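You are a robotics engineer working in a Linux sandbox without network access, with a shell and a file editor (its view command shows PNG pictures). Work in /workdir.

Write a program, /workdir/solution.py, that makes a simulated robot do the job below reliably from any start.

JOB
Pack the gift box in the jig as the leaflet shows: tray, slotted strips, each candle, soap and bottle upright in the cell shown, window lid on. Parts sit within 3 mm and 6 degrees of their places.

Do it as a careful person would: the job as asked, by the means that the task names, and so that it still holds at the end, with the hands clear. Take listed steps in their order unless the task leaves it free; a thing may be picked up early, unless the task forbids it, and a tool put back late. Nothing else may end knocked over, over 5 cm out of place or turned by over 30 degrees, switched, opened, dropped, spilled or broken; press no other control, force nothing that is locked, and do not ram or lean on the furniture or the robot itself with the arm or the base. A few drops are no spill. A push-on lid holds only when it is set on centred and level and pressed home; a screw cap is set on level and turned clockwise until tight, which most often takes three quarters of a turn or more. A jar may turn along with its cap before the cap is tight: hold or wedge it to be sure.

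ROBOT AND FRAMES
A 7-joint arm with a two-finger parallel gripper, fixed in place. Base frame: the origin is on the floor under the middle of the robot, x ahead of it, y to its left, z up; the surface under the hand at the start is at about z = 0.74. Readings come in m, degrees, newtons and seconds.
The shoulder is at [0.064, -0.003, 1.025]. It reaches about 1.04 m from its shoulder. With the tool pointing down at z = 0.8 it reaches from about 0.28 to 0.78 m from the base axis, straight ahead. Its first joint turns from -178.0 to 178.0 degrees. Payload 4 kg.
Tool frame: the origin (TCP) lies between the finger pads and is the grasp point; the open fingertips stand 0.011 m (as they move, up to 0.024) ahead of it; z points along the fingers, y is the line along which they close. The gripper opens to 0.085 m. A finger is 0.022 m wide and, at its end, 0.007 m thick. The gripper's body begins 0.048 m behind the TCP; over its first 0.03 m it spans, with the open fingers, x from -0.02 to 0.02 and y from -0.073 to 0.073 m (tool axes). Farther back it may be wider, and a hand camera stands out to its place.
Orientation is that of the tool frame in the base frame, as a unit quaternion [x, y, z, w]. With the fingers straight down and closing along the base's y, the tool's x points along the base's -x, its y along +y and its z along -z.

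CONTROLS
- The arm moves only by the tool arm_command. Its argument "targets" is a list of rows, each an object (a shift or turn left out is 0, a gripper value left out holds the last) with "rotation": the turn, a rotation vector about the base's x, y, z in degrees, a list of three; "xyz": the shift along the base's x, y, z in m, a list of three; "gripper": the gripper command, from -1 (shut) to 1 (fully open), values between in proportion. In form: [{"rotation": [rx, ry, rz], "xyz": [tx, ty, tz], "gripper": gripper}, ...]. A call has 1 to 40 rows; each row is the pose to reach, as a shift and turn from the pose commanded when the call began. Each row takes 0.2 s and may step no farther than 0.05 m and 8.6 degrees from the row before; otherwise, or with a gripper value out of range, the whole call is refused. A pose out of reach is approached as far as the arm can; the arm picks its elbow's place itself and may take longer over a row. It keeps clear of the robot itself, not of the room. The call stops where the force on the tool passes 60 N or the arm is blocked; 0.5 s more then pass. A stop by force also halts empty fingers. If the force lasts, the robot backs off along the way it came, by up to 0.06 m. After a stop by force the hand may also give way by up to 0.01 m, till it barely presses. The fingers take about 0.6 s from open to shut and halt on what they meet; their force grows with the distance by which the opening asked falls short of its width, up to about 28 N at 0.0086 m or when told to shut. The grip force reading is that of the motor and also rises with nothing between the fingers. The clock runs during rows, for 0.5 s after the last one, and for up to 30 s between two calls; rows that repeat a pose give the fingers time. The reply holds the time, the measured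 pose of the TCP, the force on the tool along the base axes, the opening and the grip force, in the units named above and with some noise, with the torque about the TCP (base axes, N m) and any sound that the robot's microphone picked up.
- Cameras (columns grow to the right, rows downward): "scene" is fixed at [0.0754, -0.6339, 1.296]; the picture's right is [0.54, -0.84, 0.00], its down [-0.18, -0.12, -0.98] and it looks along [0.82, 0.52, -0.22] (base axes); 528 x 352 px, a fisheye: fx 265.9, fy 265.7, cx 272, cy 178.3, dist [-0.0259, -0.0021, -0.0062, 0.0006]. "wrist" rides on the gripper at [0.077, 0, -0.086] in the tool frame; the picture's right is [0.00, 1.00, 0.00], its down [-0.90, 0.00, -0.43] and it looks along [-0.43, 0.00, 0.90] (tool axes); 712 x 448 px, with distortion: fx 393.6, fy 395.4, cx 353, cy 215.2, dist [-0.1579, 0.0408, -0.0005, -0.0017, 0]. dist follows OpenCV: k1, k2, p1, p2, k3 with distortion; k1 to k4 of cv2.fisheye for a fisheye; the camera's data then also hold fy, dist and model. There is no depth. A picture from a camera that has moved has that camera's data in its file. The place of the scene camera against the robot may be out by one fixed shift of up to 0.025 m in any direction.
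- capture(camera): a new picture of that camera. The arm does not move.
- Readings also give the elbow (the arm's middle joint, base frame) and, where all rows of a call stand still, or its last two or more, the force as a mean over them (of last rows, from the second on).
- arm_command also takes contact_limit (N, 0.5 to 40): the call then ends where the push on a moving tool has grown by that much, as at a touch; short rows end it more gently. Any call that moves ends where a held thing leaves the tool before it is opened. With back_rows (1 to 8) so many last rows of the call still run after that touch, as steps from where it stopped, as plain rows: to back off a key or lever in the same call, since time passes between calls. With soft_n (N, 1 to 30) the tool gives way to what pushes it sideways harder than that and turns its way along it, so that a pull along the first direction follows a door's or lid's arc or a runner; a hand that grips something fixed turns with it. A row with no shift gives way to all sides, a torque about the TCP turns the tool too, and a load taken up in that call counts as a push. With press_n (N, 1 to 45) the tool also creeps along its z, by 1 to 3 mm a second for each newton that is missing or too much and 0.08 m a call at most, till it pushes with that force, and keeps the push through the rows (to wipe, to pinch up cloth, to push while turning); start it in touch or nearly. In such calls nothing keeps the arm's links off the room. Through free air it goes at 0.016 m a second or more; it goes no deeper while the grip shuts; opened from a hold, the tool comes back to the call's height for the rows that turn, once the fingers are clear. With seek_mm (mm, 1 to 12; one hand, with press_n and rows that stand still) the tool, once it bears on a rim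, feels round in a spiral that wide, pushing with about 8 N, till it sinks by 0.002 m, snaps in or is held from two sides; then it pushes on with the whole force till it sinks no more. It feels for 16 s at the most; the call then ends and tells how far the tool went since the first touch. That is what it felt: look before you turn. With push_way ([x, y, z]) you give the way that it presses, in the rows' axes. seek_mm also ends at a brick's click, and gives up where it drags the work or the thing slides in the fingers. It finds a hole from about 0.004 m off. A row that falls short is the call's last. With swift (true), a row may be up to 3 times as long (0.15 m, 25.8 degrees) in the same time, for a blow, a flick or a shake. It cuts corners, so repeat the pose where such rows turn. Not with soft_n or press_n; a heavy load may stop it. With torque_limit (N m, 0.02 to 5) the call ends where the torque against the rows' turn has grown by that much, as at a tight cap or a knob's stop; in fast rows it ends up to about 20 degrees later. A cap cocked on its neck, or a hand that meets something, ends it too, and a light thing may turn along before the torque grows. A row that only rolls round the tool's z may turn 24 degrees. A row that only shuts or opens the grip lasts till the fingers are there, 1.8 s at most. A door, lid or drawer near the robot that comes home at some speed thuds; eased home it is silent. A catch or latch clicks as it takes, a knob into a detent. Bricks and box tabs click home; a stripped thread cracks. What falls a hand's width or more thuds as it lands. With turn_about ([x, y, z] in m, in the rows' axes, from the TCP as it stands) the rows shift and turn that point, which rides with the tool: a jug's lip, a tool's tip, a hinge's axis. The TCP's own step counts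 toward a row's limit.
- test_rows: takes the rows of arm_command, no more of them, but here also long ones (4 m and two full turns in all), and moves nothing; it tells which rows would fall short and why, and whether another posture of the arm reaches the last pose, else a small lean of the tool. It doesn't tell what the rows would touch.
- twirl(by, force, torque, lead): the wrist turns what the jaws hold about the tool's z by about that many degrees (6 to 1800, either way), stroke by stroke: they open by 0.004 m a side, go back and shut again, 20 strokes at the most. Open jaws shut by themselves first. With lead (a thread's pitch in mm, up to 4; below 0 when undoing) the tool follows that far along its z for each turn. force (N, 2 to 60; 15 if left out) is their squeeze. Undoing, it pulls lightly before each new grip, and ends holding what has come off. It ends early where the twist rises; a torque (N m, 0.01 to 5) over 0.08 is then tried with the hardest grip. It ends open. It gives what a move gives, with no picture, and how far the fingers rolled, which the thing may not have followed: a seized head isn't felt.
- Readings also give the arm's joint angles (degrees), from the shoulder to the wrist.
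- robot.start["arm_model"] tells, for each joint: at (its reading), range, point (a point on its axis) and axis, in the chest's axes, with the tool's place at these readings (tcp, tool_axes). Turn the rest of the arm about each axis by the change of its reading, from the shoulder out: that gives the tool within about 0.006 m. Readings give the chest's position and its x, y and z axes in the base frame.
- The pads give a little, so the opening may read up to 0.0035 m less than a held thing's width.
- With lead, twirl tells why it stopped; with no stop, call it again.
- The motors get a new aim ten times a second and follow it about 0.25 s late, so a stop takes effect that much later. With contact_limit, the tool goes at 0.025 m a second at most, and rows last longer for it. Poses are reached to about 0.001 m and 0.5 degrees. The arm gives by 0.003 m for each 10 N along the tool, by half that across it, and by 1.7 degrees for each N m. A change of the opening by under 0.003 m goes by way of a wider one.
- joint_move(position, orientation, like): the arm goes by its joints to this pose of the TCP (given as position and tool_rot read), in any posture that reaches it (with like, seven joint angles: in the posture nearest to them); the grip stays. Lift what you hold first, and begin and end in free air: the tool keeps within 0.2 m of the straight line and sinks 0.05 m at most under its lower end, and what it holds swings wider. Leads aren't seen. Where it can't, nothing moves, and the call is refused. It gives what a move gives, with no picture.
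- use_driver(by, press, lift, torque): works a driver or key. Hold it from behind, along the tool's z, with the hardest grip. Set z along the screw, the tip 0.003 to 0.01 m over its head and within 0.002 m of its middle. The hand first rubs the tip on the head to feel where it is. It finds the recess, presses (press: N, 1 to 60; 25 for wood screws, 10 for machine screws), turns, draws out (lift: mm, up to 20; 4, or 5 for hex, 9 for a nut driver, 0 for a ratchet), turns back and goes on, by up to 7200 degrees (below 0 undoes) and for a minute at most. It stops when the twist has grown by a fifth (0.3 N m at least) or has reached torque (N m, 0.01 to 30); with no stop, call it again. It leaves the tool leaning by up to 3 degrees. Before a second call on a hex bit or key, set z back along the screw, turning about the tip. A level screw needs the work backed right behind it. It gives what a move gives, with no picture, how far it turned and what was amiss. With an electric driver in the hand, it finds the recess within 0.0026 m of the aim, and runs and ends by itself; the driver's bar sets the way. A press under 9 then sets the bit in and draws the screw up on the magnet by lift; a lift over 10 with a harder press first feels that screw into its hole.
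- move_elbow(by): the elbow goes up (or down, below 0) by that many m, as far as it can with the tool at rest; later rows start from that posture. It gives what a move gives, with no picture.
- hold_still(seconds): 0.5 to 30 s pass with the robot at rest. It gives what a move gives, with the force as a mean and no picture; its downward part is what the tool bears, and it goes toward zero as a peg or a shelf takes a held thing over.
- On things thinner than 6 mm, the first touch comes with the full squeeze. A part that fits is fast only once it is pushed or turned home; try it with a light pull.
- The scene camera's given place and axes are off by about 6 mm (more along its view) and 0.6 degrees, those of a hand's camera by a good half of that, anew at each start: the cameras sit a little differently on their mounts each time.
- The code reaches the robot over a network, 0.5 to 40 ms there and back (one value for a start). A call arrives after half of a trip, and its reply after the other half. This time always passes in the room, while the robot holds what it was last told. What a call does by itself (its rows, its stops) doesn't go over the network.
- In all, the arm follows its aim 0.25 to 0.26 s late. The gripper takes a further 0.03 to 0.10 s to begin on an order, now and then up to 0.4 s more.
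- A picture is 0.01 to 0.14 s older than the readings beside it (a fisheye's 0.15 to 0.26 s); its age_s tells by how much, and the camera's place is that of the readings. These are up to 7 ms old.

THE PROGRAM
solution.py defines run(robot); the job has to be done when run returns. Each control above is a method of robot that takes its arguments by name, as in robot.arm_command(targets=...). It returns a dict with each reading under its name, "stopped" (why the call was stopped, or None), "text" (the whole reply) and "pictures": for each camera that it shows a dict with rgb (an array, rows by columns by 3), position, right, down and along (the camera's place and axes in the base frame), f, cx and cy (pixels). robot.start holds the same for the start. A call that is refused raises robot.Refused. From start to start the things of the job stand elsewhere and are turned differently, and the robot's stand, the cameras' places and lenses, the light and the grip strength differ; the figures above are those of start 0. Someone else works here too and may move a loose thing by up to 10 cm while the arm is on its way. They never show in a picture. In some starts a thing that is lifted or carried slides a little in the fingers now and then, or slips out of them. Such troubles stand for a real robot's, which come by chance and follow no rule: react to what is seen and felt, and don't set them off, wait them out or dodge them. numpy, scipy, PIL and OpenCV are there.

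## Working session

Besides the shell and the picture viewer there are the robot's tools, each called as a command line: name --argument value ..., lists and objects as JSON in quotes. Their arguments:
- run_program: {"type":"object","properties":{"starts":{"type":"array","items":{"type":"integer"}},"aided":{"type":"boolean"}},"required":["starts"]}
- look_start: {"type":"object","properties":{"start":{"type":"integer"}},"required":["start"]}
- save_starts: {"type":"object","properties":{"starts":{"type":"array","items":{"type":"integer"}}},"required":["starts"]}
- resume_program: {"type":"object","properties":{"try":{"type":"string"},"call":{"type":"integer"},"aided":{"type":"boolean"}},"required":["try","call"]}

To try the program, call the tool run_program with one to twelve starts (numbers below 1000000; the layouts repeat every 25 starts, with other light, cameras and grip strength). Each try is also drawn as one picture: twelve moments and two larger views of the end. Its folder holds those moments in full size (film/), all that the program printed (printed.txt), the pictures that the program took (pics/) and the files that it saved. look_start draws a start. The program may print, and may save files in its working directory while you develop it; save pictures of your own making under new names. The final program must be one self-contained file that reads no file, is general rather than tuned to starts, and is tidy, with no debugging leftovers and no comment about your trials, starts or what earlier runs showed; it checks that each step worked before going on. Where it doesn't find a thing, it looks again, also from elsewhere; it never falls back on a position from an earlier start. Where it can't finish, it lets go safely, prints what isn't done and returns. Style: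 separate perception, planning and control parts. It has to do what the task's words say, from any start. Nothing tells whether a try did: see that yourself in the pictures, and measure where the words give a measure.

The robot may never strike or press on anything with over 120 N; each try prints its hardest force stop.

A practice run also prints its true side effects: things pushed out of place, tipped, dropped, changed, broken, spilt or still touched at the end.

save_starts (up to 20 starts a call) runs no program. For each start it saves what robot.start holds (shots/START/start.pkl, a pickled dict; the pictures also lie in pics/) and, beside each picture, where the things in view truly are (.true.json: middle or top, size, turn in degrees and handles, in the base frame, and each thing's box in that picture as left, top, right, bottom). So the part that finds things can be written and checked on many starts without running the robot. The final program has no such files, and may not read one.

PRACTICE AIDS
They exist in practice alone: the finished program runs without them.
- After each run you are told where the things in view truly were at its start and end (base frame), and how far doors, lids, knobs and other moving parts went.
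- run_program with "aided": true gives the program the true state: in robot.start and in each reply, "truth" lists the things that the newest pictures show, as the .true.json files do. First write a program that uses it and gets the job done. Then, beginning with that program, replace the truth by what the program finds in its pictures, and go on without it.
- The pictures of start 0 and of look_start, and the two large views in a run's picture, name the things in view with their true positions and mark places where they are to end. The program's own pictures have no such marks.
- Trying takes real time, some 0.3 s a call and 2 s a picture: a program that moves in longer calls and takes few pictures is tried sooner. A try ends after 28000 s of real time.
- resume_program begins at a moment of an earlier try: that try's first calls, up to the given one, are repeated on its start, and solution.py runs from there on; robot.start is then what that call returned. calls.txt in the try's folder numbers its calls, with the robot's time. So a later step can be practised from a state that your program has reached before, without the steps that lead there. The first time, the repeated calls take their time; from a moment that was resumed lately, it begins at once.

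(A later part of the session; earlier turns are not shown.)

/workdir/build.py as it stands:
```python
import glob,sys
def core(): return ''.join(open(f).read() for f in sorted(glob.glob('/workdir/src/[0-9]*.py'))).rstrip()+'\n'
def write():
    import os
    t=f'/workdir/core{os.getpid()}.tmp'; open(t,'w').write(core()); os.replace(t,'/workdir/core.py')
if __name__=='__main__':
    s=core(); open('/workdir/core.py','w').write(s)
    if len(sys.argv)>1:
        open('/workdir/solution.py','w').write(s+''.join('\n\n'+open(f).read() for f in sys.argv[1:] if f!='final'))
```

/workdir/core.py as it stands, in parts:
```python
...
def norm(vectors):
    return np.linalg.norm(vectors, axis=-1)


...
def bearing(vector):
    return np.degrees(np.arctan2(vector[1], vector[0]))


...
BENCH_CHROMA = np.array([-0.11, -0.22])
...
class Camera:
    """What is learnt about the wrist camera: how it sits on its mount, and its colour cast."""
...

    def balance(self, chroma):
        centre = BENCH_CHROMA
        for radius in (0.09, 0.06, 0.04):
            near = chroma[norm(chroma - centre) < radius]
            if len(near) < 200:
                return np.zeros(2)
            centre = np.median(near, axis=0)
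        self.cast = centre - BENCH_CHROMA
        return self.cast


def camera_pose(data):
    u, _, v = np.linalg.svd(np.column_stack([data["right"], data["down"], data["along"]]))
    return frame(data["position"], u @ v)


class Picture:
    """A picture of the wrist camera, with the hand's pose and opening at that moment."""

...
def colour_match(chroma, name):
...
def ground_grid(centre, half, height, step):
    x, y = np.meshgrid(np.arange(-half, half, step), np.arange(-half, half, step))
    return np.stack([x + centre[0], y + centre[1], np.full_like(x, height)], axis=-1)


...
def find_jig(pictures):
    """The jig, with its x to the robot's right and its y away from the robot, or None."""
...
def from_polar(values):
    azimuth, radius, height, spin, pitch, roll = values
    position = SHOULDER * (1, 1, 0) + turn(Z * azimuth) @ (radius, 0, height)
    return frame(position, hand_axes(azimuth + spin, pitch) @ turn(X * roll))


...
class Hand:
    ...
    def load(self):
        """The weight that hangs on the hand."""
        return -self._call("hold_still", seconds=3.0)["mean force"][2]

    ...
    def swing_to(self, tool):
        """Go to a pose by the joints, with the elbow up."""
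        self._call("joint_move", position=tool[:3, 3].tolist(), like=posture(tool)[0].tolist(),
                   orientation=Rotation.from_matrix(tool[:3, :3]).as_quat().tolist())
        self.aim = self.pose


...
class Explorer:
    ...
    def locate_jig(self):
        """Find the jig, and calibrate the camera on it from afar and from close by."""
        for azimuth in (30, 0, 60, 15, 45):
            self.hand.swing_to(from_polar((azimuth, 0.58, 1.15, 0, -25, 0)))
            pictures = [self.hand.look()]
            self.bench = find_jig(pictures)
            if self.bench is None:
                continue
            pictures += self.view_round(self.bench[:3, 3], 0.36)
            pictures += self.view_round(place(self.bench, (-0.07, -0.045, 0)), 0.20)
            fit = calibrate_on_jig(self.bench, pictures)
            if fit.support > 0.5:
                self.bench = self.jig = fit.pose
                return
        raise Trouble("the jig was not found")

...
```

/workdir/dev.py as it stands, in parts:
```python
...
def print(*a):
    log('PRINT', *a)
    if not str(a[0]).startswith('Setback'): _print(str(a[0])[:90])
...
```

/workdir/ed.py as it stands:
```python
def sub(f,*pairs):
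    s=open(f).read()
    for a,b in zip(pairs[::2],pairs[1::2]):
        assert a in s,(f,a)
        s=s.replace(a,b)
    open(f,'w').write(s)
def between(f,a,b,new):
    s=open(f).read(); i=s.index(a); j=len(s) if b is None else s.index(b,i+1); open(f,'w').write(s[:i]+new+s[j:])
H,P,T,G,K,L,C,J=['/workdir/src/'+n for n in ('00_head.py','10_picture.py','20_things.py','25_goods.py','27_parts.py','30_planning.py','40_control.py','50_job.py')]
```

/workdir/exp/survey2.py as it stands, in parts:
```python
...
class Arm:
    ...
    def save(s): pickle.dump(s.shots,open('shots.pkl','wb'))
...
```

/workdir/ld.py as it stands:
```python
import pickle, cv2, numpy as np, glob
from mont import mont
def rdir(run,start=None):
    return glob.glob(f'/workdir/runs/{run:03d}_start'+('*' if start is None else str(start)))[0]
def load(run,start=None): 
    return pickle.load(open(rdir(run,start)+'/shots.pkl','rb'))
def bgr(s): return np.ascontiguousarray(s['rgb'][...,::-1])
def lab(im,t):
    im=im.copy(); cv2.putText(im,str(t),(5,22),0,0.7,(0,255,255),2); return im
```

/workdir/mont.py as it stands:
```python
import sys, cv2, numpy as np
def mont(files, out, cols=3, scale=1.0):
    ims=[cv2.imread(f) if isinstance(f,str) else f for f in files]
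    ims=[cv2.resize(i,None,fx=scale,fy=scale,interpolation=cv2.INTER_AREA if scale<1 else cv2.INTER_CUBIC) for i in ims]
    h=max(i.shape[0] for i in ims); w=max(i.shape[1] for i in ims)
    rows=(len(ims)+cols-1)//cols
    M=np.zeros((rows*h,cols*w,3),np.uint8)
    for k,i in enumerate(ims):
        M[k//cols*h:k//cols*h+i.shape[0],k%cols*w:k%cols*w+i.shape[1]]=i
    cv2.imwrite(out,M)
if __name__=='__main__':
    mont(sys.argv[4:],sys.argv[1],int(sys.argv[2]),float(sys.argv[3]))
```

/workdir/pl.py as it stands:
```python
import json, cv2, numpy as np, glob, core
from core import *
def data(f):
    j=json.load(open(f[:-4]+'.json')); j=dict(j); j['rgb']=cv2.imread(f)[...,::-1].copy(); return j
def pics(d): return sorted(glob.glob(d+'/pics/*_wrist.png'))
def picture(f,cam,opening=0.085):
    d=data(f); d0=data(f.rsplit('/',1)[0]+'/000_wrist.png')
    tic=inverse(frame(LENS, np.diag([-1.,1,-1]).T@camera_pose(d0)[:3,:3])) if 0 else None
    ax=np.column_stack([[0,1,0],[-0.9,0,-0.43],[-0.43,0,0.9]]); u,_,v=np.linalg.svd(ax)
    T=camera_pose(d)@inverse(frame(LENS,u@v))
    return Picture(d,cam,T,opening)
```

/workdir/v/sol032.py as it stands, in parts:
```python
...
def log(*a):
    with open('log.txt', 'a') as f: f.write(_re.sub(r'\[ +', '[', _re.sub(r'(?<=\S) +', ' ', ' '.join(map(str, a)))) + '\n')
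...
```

save_starts --starts '[1060,1061,1062,1063,1064,1065,1066,1067,1068,1069,1070,1071,1072,1073,1074,1075,1076,1077,1078,1079]'

```text
shots/1060: start.pkl, pics/000_scene.true.json, pics/000_wrist.true.json
shots/1061: start.pkl, pics/000_scene.true.json, pics/000_wrist.true.json
shots/1062: start.pkl, pics/000_scene.true.json, pics/000_wrist.true.json
shots/1063: start.pkl, pics/000_scene.true.json, pics/000_wrist.true.json
shots/1064: start.pkl, pics/000_scene.true.json, pics/000_wrist.true.json
shots/1065: start.pkl, pics/000_scene.true.json, pics/000_wrist.true.json
shots/1066: start.pkl, pics/000_scene.true.json, pics/000_wrist.true.json
shots/1067: start.pkl, pics/000_scene.true.json, pics/000_wrist.true.json
shots/1068: start.pkl, pics/000_scene.true.json, pics/000_wrist.true.json
shots/1069: start.pkl, pics/000_scene.true.json, pics/000_wrist.true.json
shots/1070: start.pkl, pics/000_scene.true.json, pics/000_wrist.true.json
shots/1071: start.pkl, pics/000_scene.true.json, pics/000_wrist.true.json
shots/1072: start.pkl, pics/000_scene.true.json, pics/000_wrist.true.json
shots/1073: start.pkl, pics/000_scene.true.json, pics/000_wrist.true.json
shots/1074: start.pkl, pics/000_scene.true.json, pics/000_wrist.true.json
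shots/1075: start.pkl, pics/000_scene.true.json, pics/000_wrist.true.json
shots/1076: start.pkl, pics/000_scene.true.json, pics/000_wrist.true.json
shots/1077: start.pkl, pics/000_scene.true.json, pics/000_wrist.true.json
shots/1078: start.pkl, pics/000_scene.true.json, pics/000_wrist.true.json
shots/1079: start.pkl, pics/000_scene.true.json, pics/000_wrist.true.json
```

save_starts --starts '[1080,1081,1082,1083,1084,1085,1086,1087,1088,1089,1090,1091,1092,1093,1094,1095,1096,1097,1098,1099]'

```text
shots/1080: start.pkl, pics/000_scene.true.json, pics/000_wrist.true.json
shots/1081: start.pkl, pics/000_scene.true.json, pics/000_wrist.true.json
shots/1082: start.pkl, pics/000_scene.true.json, pics/000_wrist.true.json
shots/1083: start.pkl, pics/000_scene.true.json, pics/000_wrist.true.json
shots/1084: start.pkl, pics/000_scene.true.json, pics/000_wrist.true.json
shots/1085: start.pkl, pics/000_scene.true.json, pics/000_wrist.true.json
shots/1086: start.pkl, pics/000_scene.true.json, pics/000_wrist.true.json
shots/1087: start.pkl, pics/000_scene.true.json, pics/000_wrist.true.json
shots/1088: start.pkl, pics/000_scene.true.json, pics/000_wrist.true.json
shots/1089: start.pkl, pics/000_scene.true.json, pics/000_wrist.true.json
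shots/1090: start.pkl, pics/000_scene.true.json, pics/000_wrist.true.json
shots/1091: start.pkl, pics/000_scene.true.json, pics/000_wrist.true.json
shots/1092: start.pkl, pics/000_scene.true.json, pics/000_wrist.true.json
shots/1093: start.pkl, pics/000_scene.true.json, pics/000_wrist.true.json
shots/1094: start.pkl, pics/000_scene.true.json, pics/000_wrist.true.json
shots/1095: start.pkl, pics/000_scene.true.json, pics/000_wrist.true.json
shots/1096: start.pkl, pics/000_scene.true.json, pics/000_wrist.true.json
shots/1097: start.pkl, pics/000_scene.true.json, pics/000_wrist.true.json
shots/1098: start.pkl, pics/000_scene.true.json, pics/000_wrist.true.json
shots/1099: start.pkl, pics/000_scene.true.json, pics/000_wrist.true.json
```

save_starts --starts '[1100,1101,1102,1103,1104,1105,1106,1107,1108,1109,1110,1111,1112,1113,1114,1115,1116,1117,1118,1119]'

```text
shots/1100: start.pkl, pics/000_scene.true.json, pics/000_wrist.true.json
shots/1101: start.pkl, pics/000_scene.true.json, pics/000_wrist.true.json
shots/1102: start.pkl, pics/000_scene.true.json, pics/000_wrist.true.json
shots/1103: start.pkl, pics/000_scene.true.json, pics/000_wrist.true.json
shots/1104: start.pkl, pics/000_scene.true.json, pics/000_wrist.true.json
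shots/1105: start.pkl, pics/000_scene.true.json, pics/000_wrist.true.json
shots/1106: start.pkl, pics/000_scene.true.json, pics/000_wrist.true.json
shots/1107: start.pkl, pics/000_scene.true.json, pics/000_wrist.true.json
shots/1108: start.pkl, pics/000_scene.true.json, pics/000_wrist.true.json
shots/1109: start.pkl, pics/000_scene.true.json, pics/000_wrist.true.json
shots/1110: start.pkl, pics/000_scene.true.json, pics/000_wrist.true.json
shots/1111: start.pkl, pics/000_scene.true.json, pics/000_wrist.true.json
shots/1112: start.pkl, pics/000_scene.true.json, pics/000_wrist.true.json
shots/1113: start.pkl, pics/000_scene.true.json, pics/000_wrist.true.json
shots/1114: start.pkl, pics/000_scene.true.json, pics/000_wrist.true.json
shots/1115: start.pkl, pics/000_scene.true.json, pics/000_wrist.true.json
shots/1116: start.pkl, pics/000_scene.true.json, pics/000_wrist.true.json
shots/1117: start.pkl, pics/000_scene.true.json, pics/000_wrist.true.json
shots/1118: start.pkl, pics/000_scene.true.json, pics/000_wrist.true.json
shots/1119: start.pkl, pics/000_scene.true.json, pics/000_wrist.true.json
```

save_starts --starts '[1120,1121,1122,1123,1124,1125,1126,1127,1128,1129,1130,1131,1132,1133,1134,1135,1136,1137,1138,1139]'

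```text
shots/1120: start.pkl, pics/000_scene.true.json, pics/000_wrist.true.json
shots/1121: start.pkl, pics/000_scene.true.json, pics/000_wrist.true.json
shots/1122: start.pkl, pics/000_scene.true.json, pics/000_wrist.true.json
shots/1123: start.pkl, pics/000_scene.true.json, pics/000_wrist.true.json
shots/1124: start.pkl, pics/000_scene.true.json, pics/000_wrist.true.json
shots/1125: start.pkl, pics/000_scene.true.json, pics/000_wrist.true.json
shots/1126: start.pkl, pics/000_scene.true.json, pics/000_wrist.true.json
shots/1127: start.pkl, pics/000_scene.true.json, pics/000_wrist.true.json
shots/1128: start.pkl, pics/000_scene.true.json, pics/000_wrist.true.json
shots/1129: start.pkl, pics/000_scene.true.json, pics/000_wrist.true.json
shots/1130: start.pkl, pics/000_scene.true.json, pics/000_wrist.true.json
shots/1131: start.pkl, pics/000_scene.true.json, pics/000_wrist.true.json
shots/1132: start.pkl, pics/000_scene.true.json, pics/000_wrist.true.json
shots/1133: start.pkl, pics/000_scene.true.json, pics/000_wrist.true.json
shots/1134: start.pkl, pics/000_scene.true.json, pics/000_wrist.true.json
shots/1135: start.pkl, pics/000_scene.true.json, pics/000_wrist.true.json
shots/1136: start.pkl, pics/000_scene.true.json, pics/000_wrist.true.json
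shots/1137: start.pkl, pics/000_scene.true.json, pics/000_wrist.true.json
shots/1138: start.pkl, pics/000_scene.true.json, pics/000_wrist.true.json
shots/1139: start.pkl, pics/000_scene.true.json, pics/000_wrist.true.json
```

```bash
cd /workdir && python3 - <<'E'
import glob,cv2,numpy as np
from mont import mont
from ld import lab
fs=[f'shots/{s}/pics/000_wrist.png' for s in range(1000,1140)]
ims=[]
for f in fs:
    im=cv2.resize(cv2.imread(f),(128,80),interpolation=cv2.INTER_AREA); cv2.putText(im,f[7:10],(2,76),0,0.4,(0,255,255),1); ims.append(im)
mont(ims,'v/all.png',12,1.0)
E
```

```text
(no output)
```

View /workdir/v/all.png

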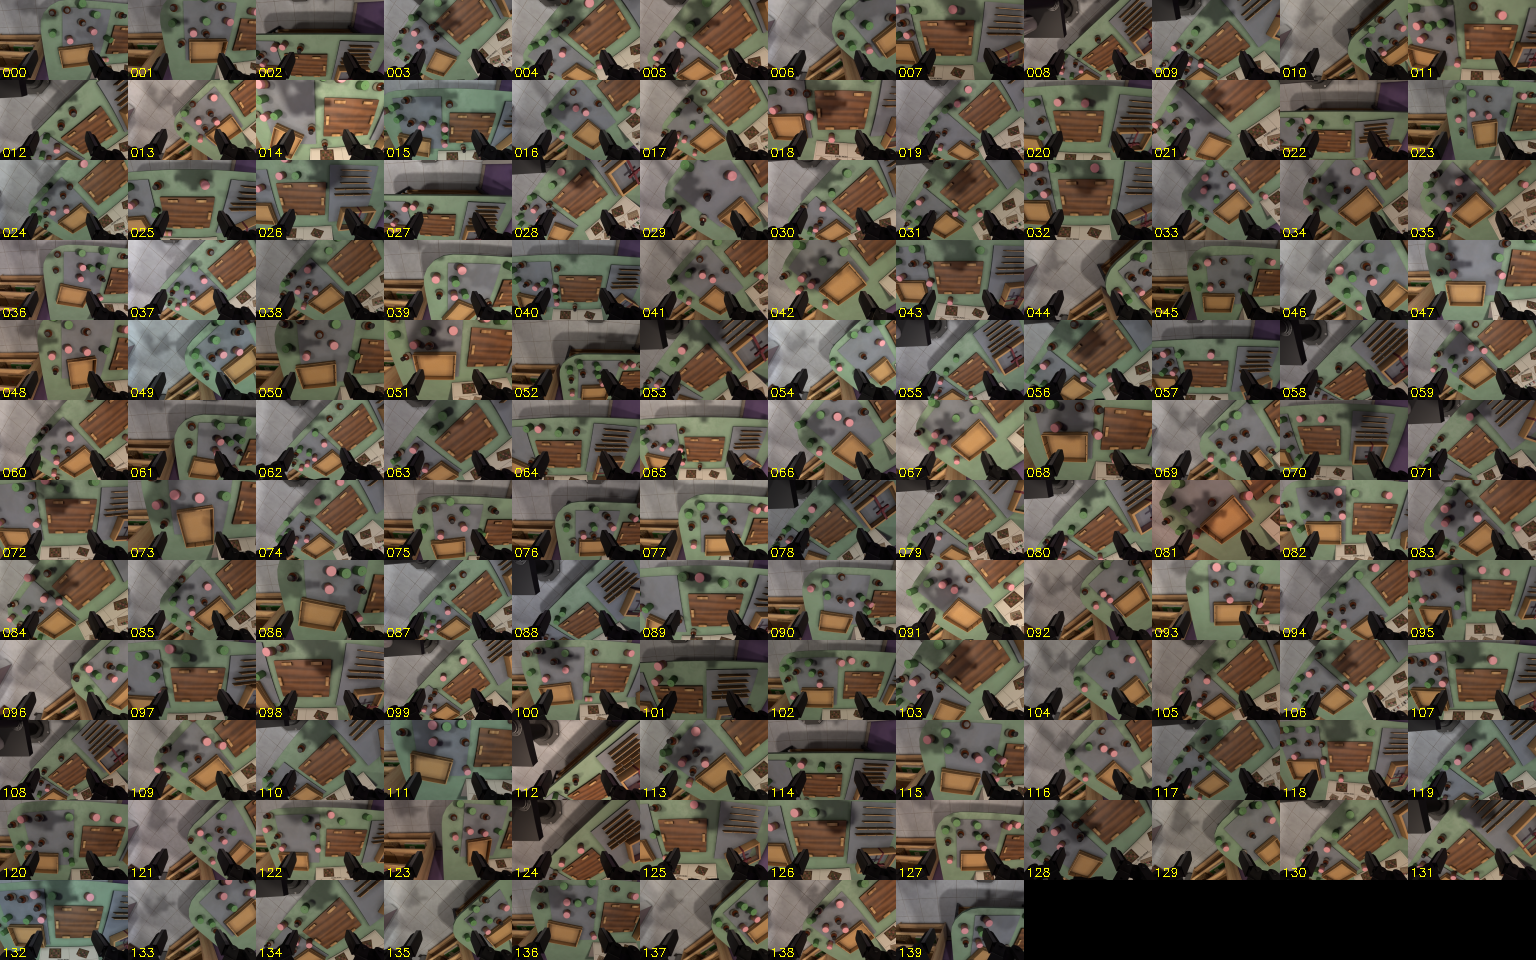

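```bash
cd /workdir && cat > t39.py <<'E'
from pl import *
import pickle
def cast_of(chroma):
    chroma=chroma.reshape(-1,2)
    step=0.02; edges=np.arange(-1.5,1.5,step)
    counts=np.histogram2d(*chroma.T,bins=(edges,edges))[0].astype(np.float32)
    centres=np.stack(np.meshgrid(edges[:-1]+step/2,edges[:-1]+step/2,indexing='ij'),-1)
    score=0
    for name in ('bench','grey','brown'):
        k=colour_match(centres,name).astype(np.float32)
        score=score+np.log(np.maximum(cv2.filter2D(counts,-1,k,borderType=cv2.BORDER_CONSTANT),0)/len(chroma)+0.002)
    score=score-(norm(centres)>0.45)*99
    at=np.unravel_index(score.argmax(),score.shape); c=centres[at]
    s2=score.copy(); s2[norm(centres-c)<0.12]=-99
    centre=BENCH_CHROMA+c
    for r in (0.06,0.04):
        centre=np.median(chroma[norm(chroma-centre)<r],axis=0)
    return centre-BENCH_CHROMA, c, score.max()-s2.max()
if __name__=='__main__':
    rows=[]
    for s in list(range(25))+list(range(1000,1140))+[132,136]:
        f=f'shots/{s}/pics/000_wrist.png' if s not in(132,136) else f'runs/054_start{s}/pics/000_wrist.png'
        cam=Camera(); cam.cast=np.zeros(2); p=picture(f,cam)
        c,c0,m=cast_of(p.chroma[::4,::4])
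        b=norm(p.chroma-BENCH_CHROMA-c)<0.04
        g=p.rgb[...,1]; hp=g-cv2.GaussianBlur(g,(0,0),1.5)
        be=cv2.erode(b.astype(np.uint8),np.ones((3,3)))>0
        grain=1.48*np.median(np.abs(hp[be]))
        g1=cv2.GaussianBlur(g,(0,0),0.7); g2=cv2.GaussianBlur(g,(0,0),2.0)
        m1=np.hypot(*np.gradient(g1)); m2=np.hypot(*np.gradient(g2)); e=m2>np.quantile(m2,0.99)
        sharp=np.quantile((m1/m2)[e],0.8)
        # grey, brown positions
        ch=(p.chroma-c).reshape(-1,2)
        gr=np.median(ch[norm(ch-(0.03,0))<0.07],axis=0)
        rows.append((s,*c,m,np.quantile(g[b],0.8),(p.rgb.max(axis=2)>=254).mean()*100,grain,sharp,*gr))
    R=np.array(rows); np.save('v/stats.npy',R)
    np.set_printoptions(precision=3,suppress=True,linewidth=200)
    names='start cr cb margin bench sat% grain sharp grey_r grey_b'.split()
    for k,n in enumerate(names[1:],1):
        o=np.argsort(R[:,k]); print(n,np.quantile(R[:,k],[0,.02,.1,.5,.9,.98,1]),'low',R[o[:5],0].astype(int),'high',R[o[-5:],0].astype(int))
    print(R[norm(R[:,1:3])>0.08])
E
python3 t39.py
```

```text
cr [-0.133 -0.084 -0.034  0.001  0.035  0.058  0.133] low [ 132 1132 1049 1015 1111] high [1011 1112 1124 1081  136]
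cb [-0.082 -0.061 -0.043 -0.008  0.029  0.049  0.084] low [ 136 1081 1129 1042 1051] high [1119 1055  132 1088 1132]
margin [2.457 2.67  3.126 3.853 4.302 4.459 4.649] low [  24 1088 1058 1056 1078] high [1006 1017 1092 1104    3]
bench [ 98.   106.32 114.6  128.   143.4  157.04 178.  ] low [1101   14 1045 1117   20] high [1037 1112 1091 1054 1014]
sat% [0.    0.    0.    0.    0.    0.001 0.805] low [0 1 2 3 4] high [1013 1029 1054 1091 1014]
grain [0.765 0.78  0.799 0.864 0.959 1.04  1.132] low [1095 1050 1073 1111 1001] high [1096 1091 1112 1014 1054]
sharp [1.643 1.707 1.782 1.979 2.209 2.279 2.312] low [1095  132 1067 1011 1053] high [1025    4 1098 1085 1081]
grey_r [0.021 0.023 0.028 0.04  0.047 0.052 0.054] low [1107 1132 1032 1007 1098] high [1076 1123 1061 1139 1052]
grey_b [-0.029 -0.025 -0.022 -0.009  0.007  0.014  0.021] low [  24   17 1112 1027 1065] high [1021 1051   14 1068   20]
[[1015.      -0.085    0.046    3.982  140.       0.       0.896    2.046    0.032   -0.009]
 [1049.      -0.097    0.026    4.361  149.       0.       1.013    1.911    0.047   -0.012]
 [1081.       0.126   -0.073    3.458  117.       0.       0.83     2.312    0.044    0.005]
 [1088.      -0.036    0.072    2.48   130.       0.       0.868    1.925    0.037   -0.024]
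 [1111.      -0.081    0.038    3.85   123.       0.       0.78     1.86     0.038    0.011]
 [1124.       0.07    -0.052    3.409  125.       0.       0.857    1.732    0.041   -0.023]
 [1132.      -0.112    0.084    3.848  141.       0.       0.883    2.003    0.022   -0.001]
 [ 132.      -0.133    0.072    3.136  148.       0.       0.914    1.669    0.038   -0.023]
 [ 136.       0.133   -0.082    3.927  129.       0.       0.838    1.965    0.042   -0.004]]
```

```bash
cd /workdir && cat > t40.py <<'E'
from ed import *
between(P,'    def balance(self, chroma):','def camera_pose','''    def balance(self, chroma):
        """The cast is the shift under which most of a picture has the colours of bench, mats and cardboard."""
        step, chroma = 0.02, chroma.reshape(-1, 2)
        shifts = ground_grid((0, 0), 1.5, 0.0, step)[..., :2]
        edges = np.append(shifts[0, :, 0], 1.5) - step / 2
        shares = np.histogram2d(chroma[:, 1], chroma[:, 0], bins=(edges, edges))[0] / len(chroma)
        score = sum(np.log(cv2.filter2D(shares, -1, colour_match(shifts, name), borderType=cv2.BORDER_CONSTANT) + 0.002)
                    for name in ("bench", "grey", "brown"))
        score[norm(shifts) > 0.45] = -np.inf
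        self.cast = shifts[np.unravel_index(score.argmax(), score.shape)]
        for radius in (0.06, 0.04):
            bench = chroma[norm(chroma - BENCH_CHROMA - self.cast) < radius]
            if len(bench) > 100:
                self.cast = np.median(bench, axis=0) - BENCH_CHROMA
        return self.cast


''')
sub(J,'''            self.hand.swing_to(from_polar((azimuth, 0.58, 1.15, 0, -25, 0)))
''','''            self.hand.swing_to(from_polar((azimuth, 0.58, 1.15, 0, -25, 0)))
            self.hand.camera = Camera()
''')
E
python3 t40.py; python3 build.py; python3 - <<'E'
from pl import *
import time
R=np.load('v/stats.npy'); w=0
t=time.time()
for r in R:
    s=int(r[0]); f=f'shots/{s}/pics/000_wrist.png' if s not in(132,136) else f'runs/054_start{s}/pics/000_wrist.png'
    cam=Camera(); picture(f,cam); w=max(w,norm(cam.cast-r[1:3]))
print(w,(time.time()-t)/len(R))
for s in (132,136,130,131):
    print(s)
    for f in pics(f'runs/054_start{s}')[1:9]:
        cam=Camera(); p=picture(f,cam); j=find_jig([p]); print('  ',cam.cast.round(3),None if j is None else (j[:3,3].round(3),round(bearing(j[:3,0]),1)))
E
```

```text
0.0010712564898747545 0.037994163478919846
132
   [-0.132  0.072] (array([0.578, 0.242, 0.75 ]), np.float64(-90.2))
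   [-0.135  0.066] (array([0.581, 0.239, 0.754]), np.float64(-90.0))
   [-0.133  0.078] (array([0.572, 0.244, 0.752]), np.float64(-90.3))
   [-0.134  0.066] (array([0.58 , 0.241, 0.751]), np.float64(-90.1))
   [-0.134  0.074] (array([0.576, 0.243, 0.749]), np.float64(-90.3))
   [-0.134  0.071] (array([0.578, 0.242, 0.75 ]), np.float64(-90.2))
   [-0.134  0.066] (array([0.581, 0.239, 0.754]), np.float64(-90.1))
   [-0.135  0.077] (array([0.573, 0.245, 0.752]), np.float64(-90.3))
136
   [ 0.139 -0.075] (array([0.581, 0.241, 0.754]), np.float64(-90.1))
   [ 0.135 -0.077] (array([0.579, 0.235, 0.752]), np.float64(-90.1))
   [ 0.137 -0.077] (array([0.582, 0.24 , 0.754]), np.float64(-89.9))
   [ 0.135 -0.087] (array([0.576, 0.243, 0.751]), np.float64(-90.1))
   [ 0.132 -0.088] (array([0.577, 0.243, 0.752]), np.float64(-90.1))
   [ 0.138 -0.073] (array([0.582, 0.24 , 0.753]), np.float64(-90.2))
   [ 0.133 -0.079] None
   [ 0.141 -0.084] None
130
   [ 0.023 -0.011] (array([0.382, 0.511, 0.756]), np.float64(-45.1))
   [ 0.021 -0.013] (array([0.376, 0.506, 0.758]), np.float64(-45.3))
   [ 0.025 -0.004] (array([0.379, 0.509, 0.76 ]), np.float64(-45.0))
   [ 0.02  -0.008] (array([0.388, 0.509, 0.759]), np.float64(-45.2))
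   [ 0.017 -0.008] None
   [ 0.024 -0.004] (array([0.38 , 0.509, 0.759]), np.float64(-45.0))
   [ 0.018 -0.011] (array([0.377, 0.506, 0.759]), np.float64(-45.3))
   [ 0.029 -0.007] None
131
   [-0.052 -0.017] (array([0.314, 0.433, 0.756]), np.float64(-44.8))
   [-0.056 -0.019] (array([0.312, 0.436, 0.754]), np.float64(-45.0))
   [-0.05  -0.008] (array([0.312, 0.434, 0.754]), np.float64(-45.0))
   [-0.061 -0.019] (array([0.311, 0.434, 0.755]), np.float64(-45.0))
   [-0.064 -0.016] None
   [-0.051 -0.006] (array([0.313, 0.434, 0.754]), np.float64(-44.9))
   [-0.055 -0.015] (array([0.313, 0.437, 0.755]), np.float64(-45.1))
   [-0.054 -0.021] None
```

View /workdir/runs/054_start131/film.png

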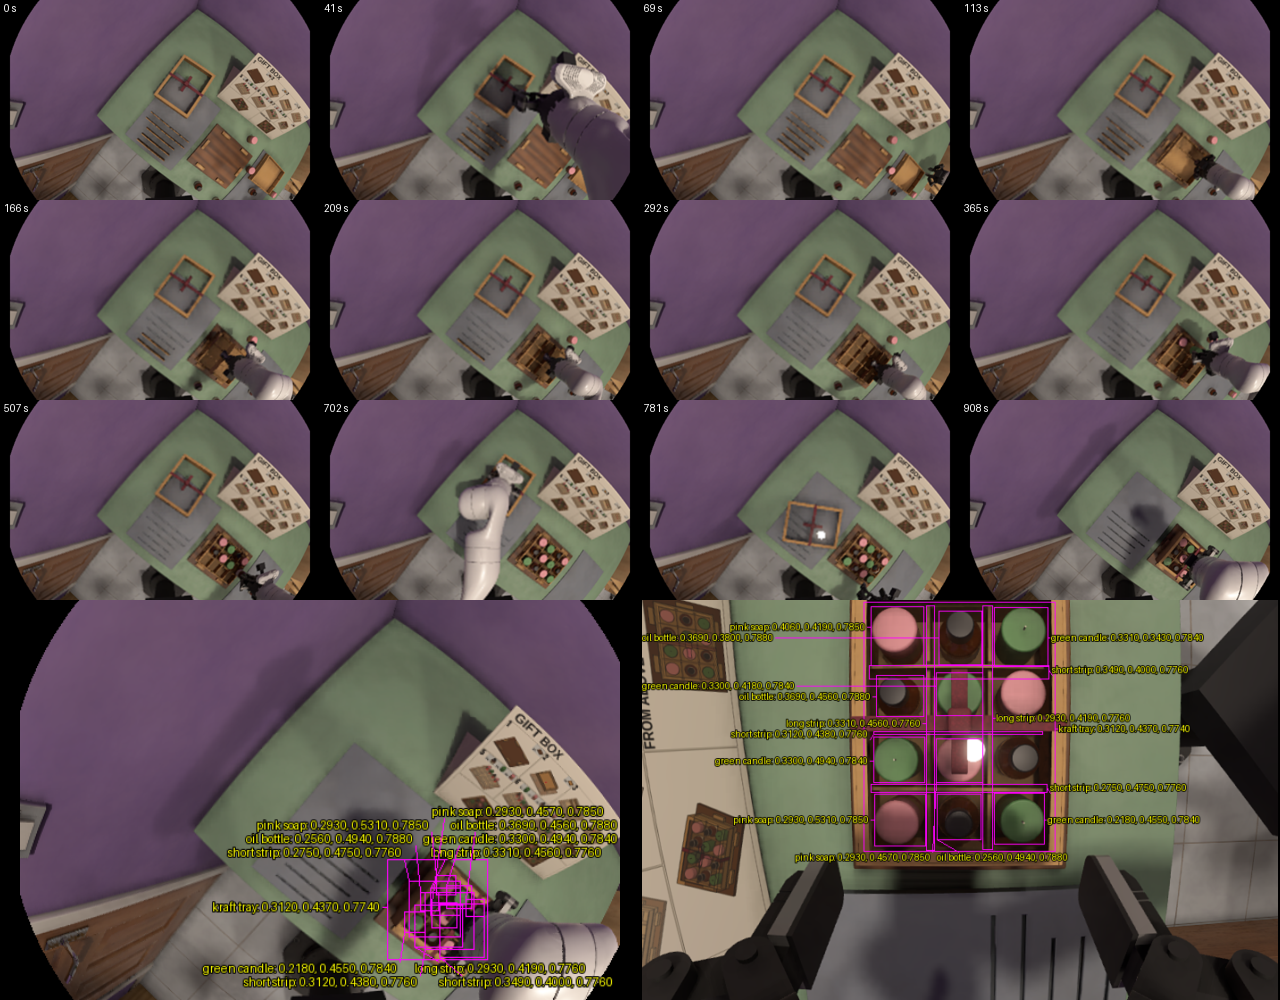

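```bash
cd /workdir && awk '$2>690' runs/054_start131/calls.txt | awk '{printf "%s:%s:%s ", $1,$2,substr($4,1,3)}'; ls runs/054_start131/pics/*wrist.png | tail -26 | xargs -n1 basename | tr '\n' ' '; python3 - <<'E'
import glob,cv2
from mont import mont
from ld import lab
fs=sorted(glob.glob('/workdir/runs/054_start131/pics/*wrist.png'))[-24:]
mont([lab(cv2.imread(f),f[-13:-10]) for f in fs],'/workdir/v/m.png',4,0.55)
E
```

```text
478:693.2:arm 479:693.2:cap 480:697.0:arm 481:697.0:cap 482:698.2:arm 483:699.9:arm 484:700.7:arm 485:701.5:arm 486:702.7:arm 487:708.2:arm 488:710.0:mov 489:710.0:cap 490:711.2:arm 491:712.1:arm 492:712.8:arm 493:714.0:arm 494:715.1:arm 495:717.3:arm 496:720.1:arm 497:721.3:arm 498:723.3:arm 499:724.3:arm 500:725.6:arm 501:727.8:arm 502:727.8:cap 503:731.0:arm 504:731.0:cap 505:734.2:arm 506:735.4:mov 507:735.4:cap 508:739.3:arm 509:739.3:cap 510:742.5:arm 511:742.5:cap 512:745.7:arm 513:745.7:cap 514:749.4:arm 515:750.4:mov 516:750.5:cap 517:751.8:arm 518:753.0:mov 519:753.0:cap 520:755.0:arm 521:755.0:cap 522:758.2:arm 523:758.2:cap 524:761.4:arm 525:761.5:cap 526:765.8:arm 527:767.0:arm 528:768.6:arm 529:770.7:arm 530:772.3:arm 531:774.0:mov 532:774.0:cap 533:775.0:arm 534:775.0:cap 535:777.5:arm 536:777.5:cap 537:780.7:arm 538:780.7:cap 539:783.9:arm 540:785.1:mov 541:785.1:cap 542:788.8:arm 543:790.0:arm 544:791.7:arm 545:792.5:arm 546:793.9:arm 547:794.7:arm 548:795.8:arm 549:796.7:arm 550:798.1:arm 551:799.6:arm 552:799.6:cap 553:802.8:arm 554:802.9:cap 555:806.0:arm 556:806.1:cap 557:809.8:arm 558:809.9:cap 559:812.9:arm 560:814.3:mov 561:814.4:cap 562:817.5:arm 563:817.5:cap 564:820.7:arm 565:821.9:mov 566:821.9:cap 567:823.7:arm 568:823.7:cap 569:826.9:arm 570:826.9:cap 571:830.1:arm 572:830.1:cap 573:837.0:arm 574:837.0:cap 575:840.2:arm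 576:840.2:cap 577:843.4:arm 578:843.4:cap 579:850.8:arm 580:851.8:mov 581:851.8:cap 582:855.1:arm 583:856.3:arm 584:858.0:arm 585:859.1:arm 586:861.7:arm 587:861.8:cap 588:863.5:arm 589:865.8:arm 590:866.9:arm 591:867.8:arm 592:869.2:arm 593:869.2:cap 594:870.6:arm 595:871.8:mov 596:871.8:cap 597:873.6:arm 598:873.7:cap 599:876.9:arm 600:876.9:cap 601:880.1:arm 602:881.4:mov 603:881.4:cap 604:884.4:arm 605:884.4:cap 606:885.6:arm 607:887.4:arm 608:888.1:arm 609:889.2:arm 610:892.4:arm 611:892.5:cap 612:893.6:arm 613:894.4:arm 614:895.1:arm 615:896.0:arm 616:897.1:arm 617:898.4:arm 618:899.8:arm 619:901.1:arm 620:902.6:arm 621:903.6:arm 622:904.9:arm 623:906.6:arm 624:908.0:mov 625:908.0:cap 585_wrist.png 588_wrist.png 591_wrist.png 602_wrist.png 604_wrist.png 606_wrist.png 608_wrist.png 611_wrist.png 613_wrist.png 617_wrist.png 619_wrist.png 621_wrist.png 623_wrist.png 625_wrist.png 627_wrist.png 629_wrist.png 632_wrist.png 638_wrist.png 645_wrist.png 648_wrist.png 650_wrist.png 652_wrist.png 655_wrist.png 657_wrist.png 663_wrist.png 677_wrist.png 
```

View /workdir/v/m.png

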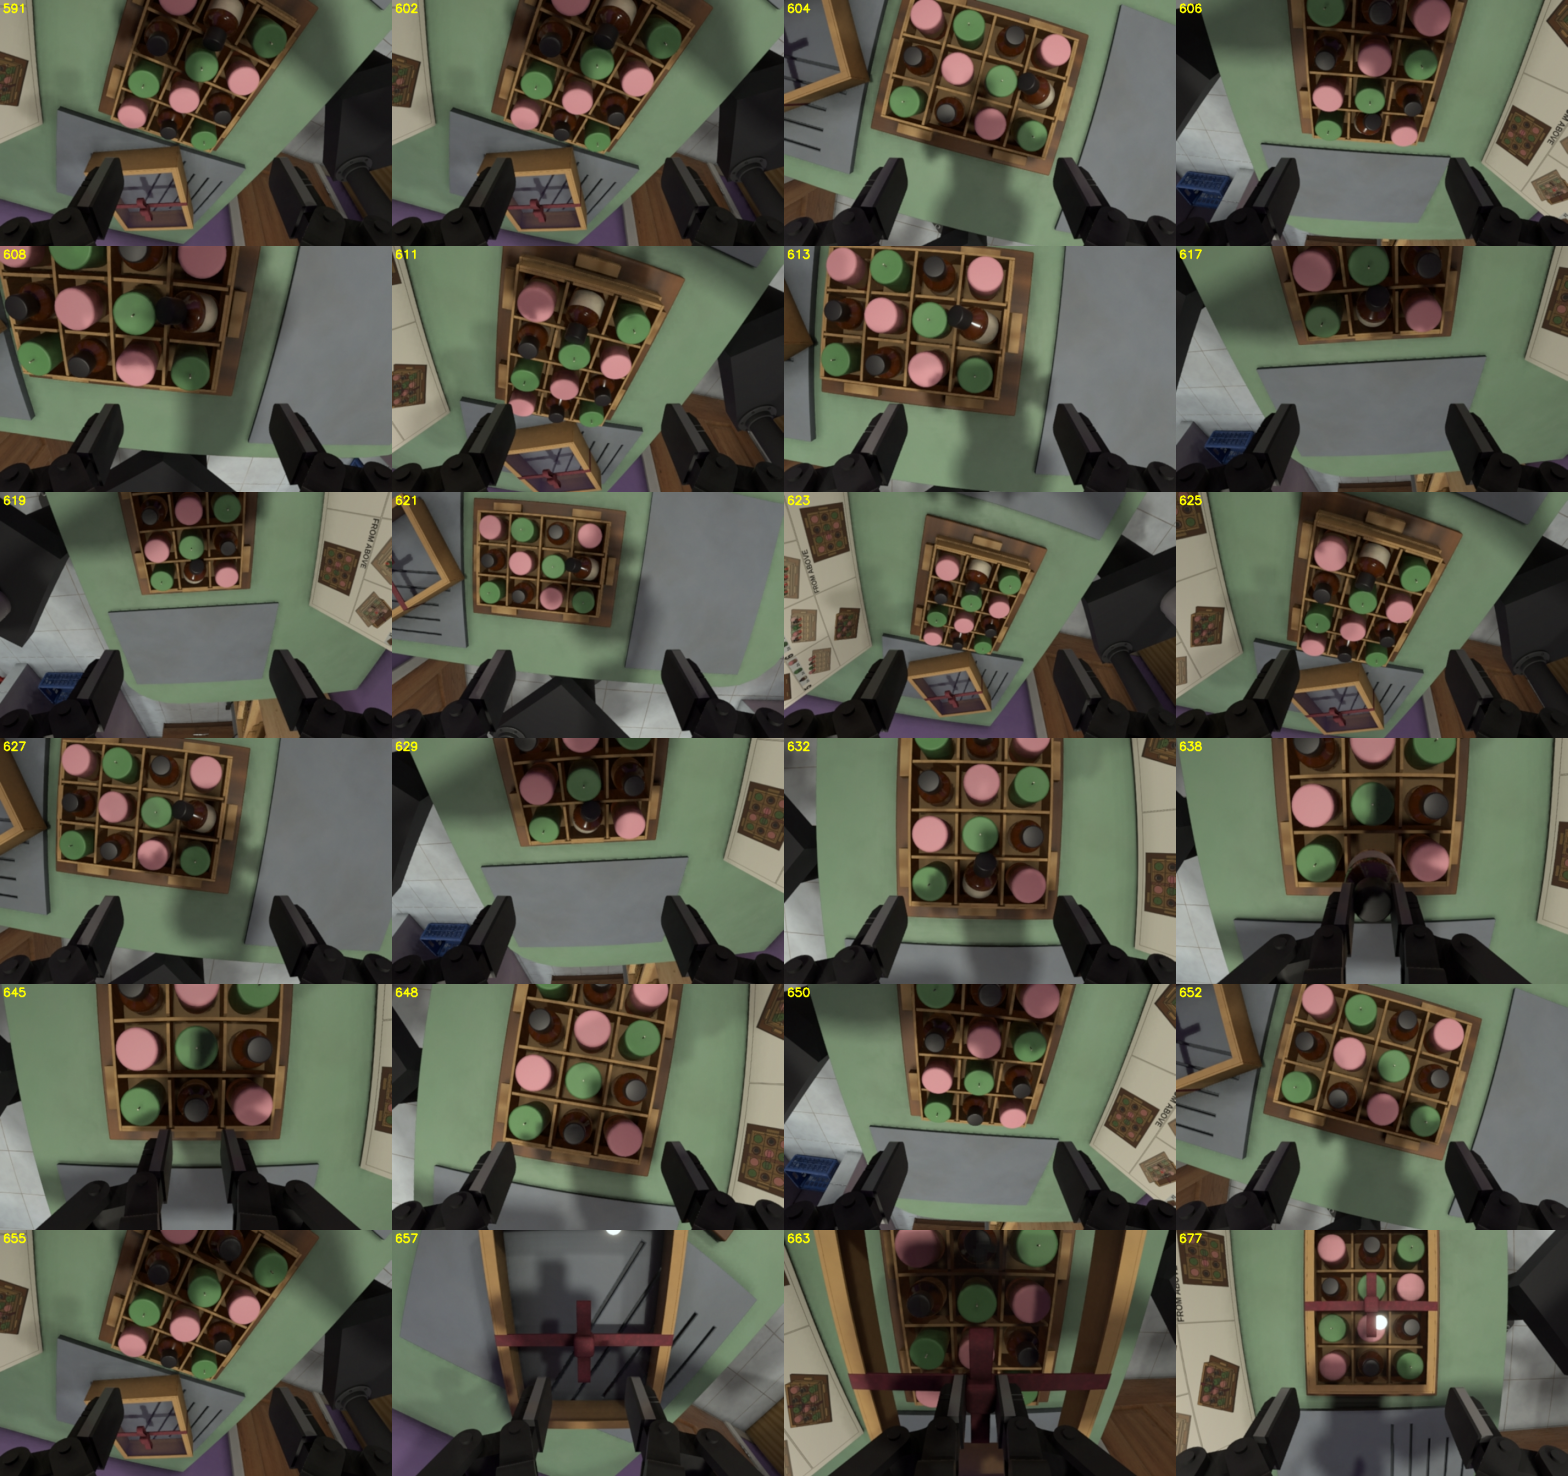

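```bash
cd /workdir && python3 - <<'E'
import glob,cv2
from mont import mont
from ld import lab
fs=sorted(glob.glob('/workdir/runs/054_start131/pics/*wrist.png'))[-41:-32]
mont([lab(cv2.imread(f),f[-13:-10]) for f in fs],'/workdir/v/m.png',3,0.7)
E
```

```text
(no output)
```

View /workdir/v/m.png

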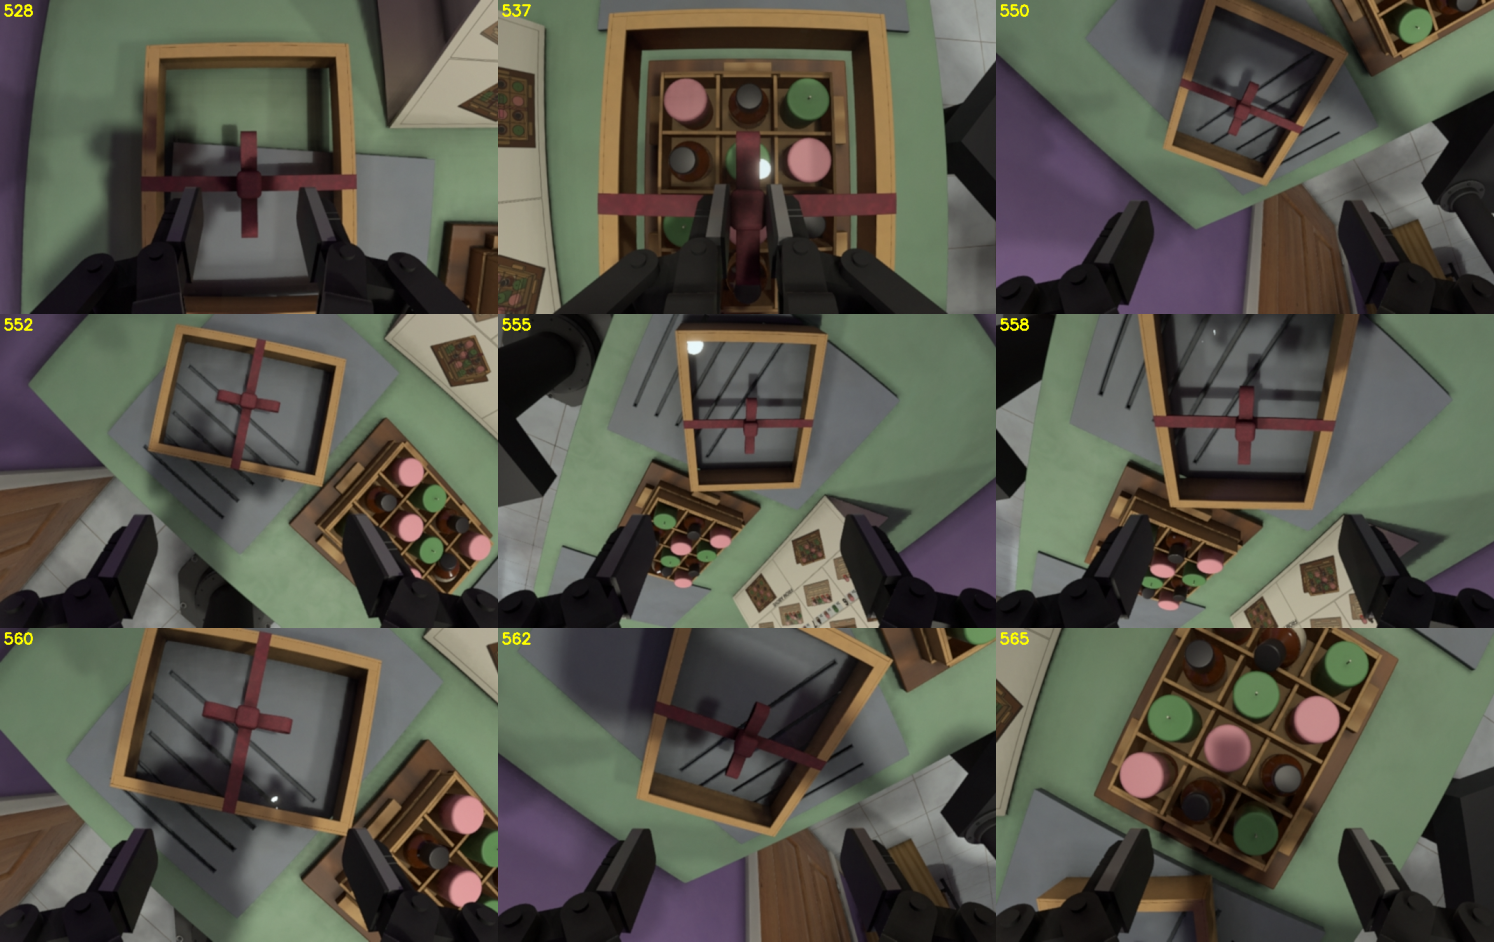

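```bash
cd /workdir && python3 build.py dev.py
```

```text
(no output)
```

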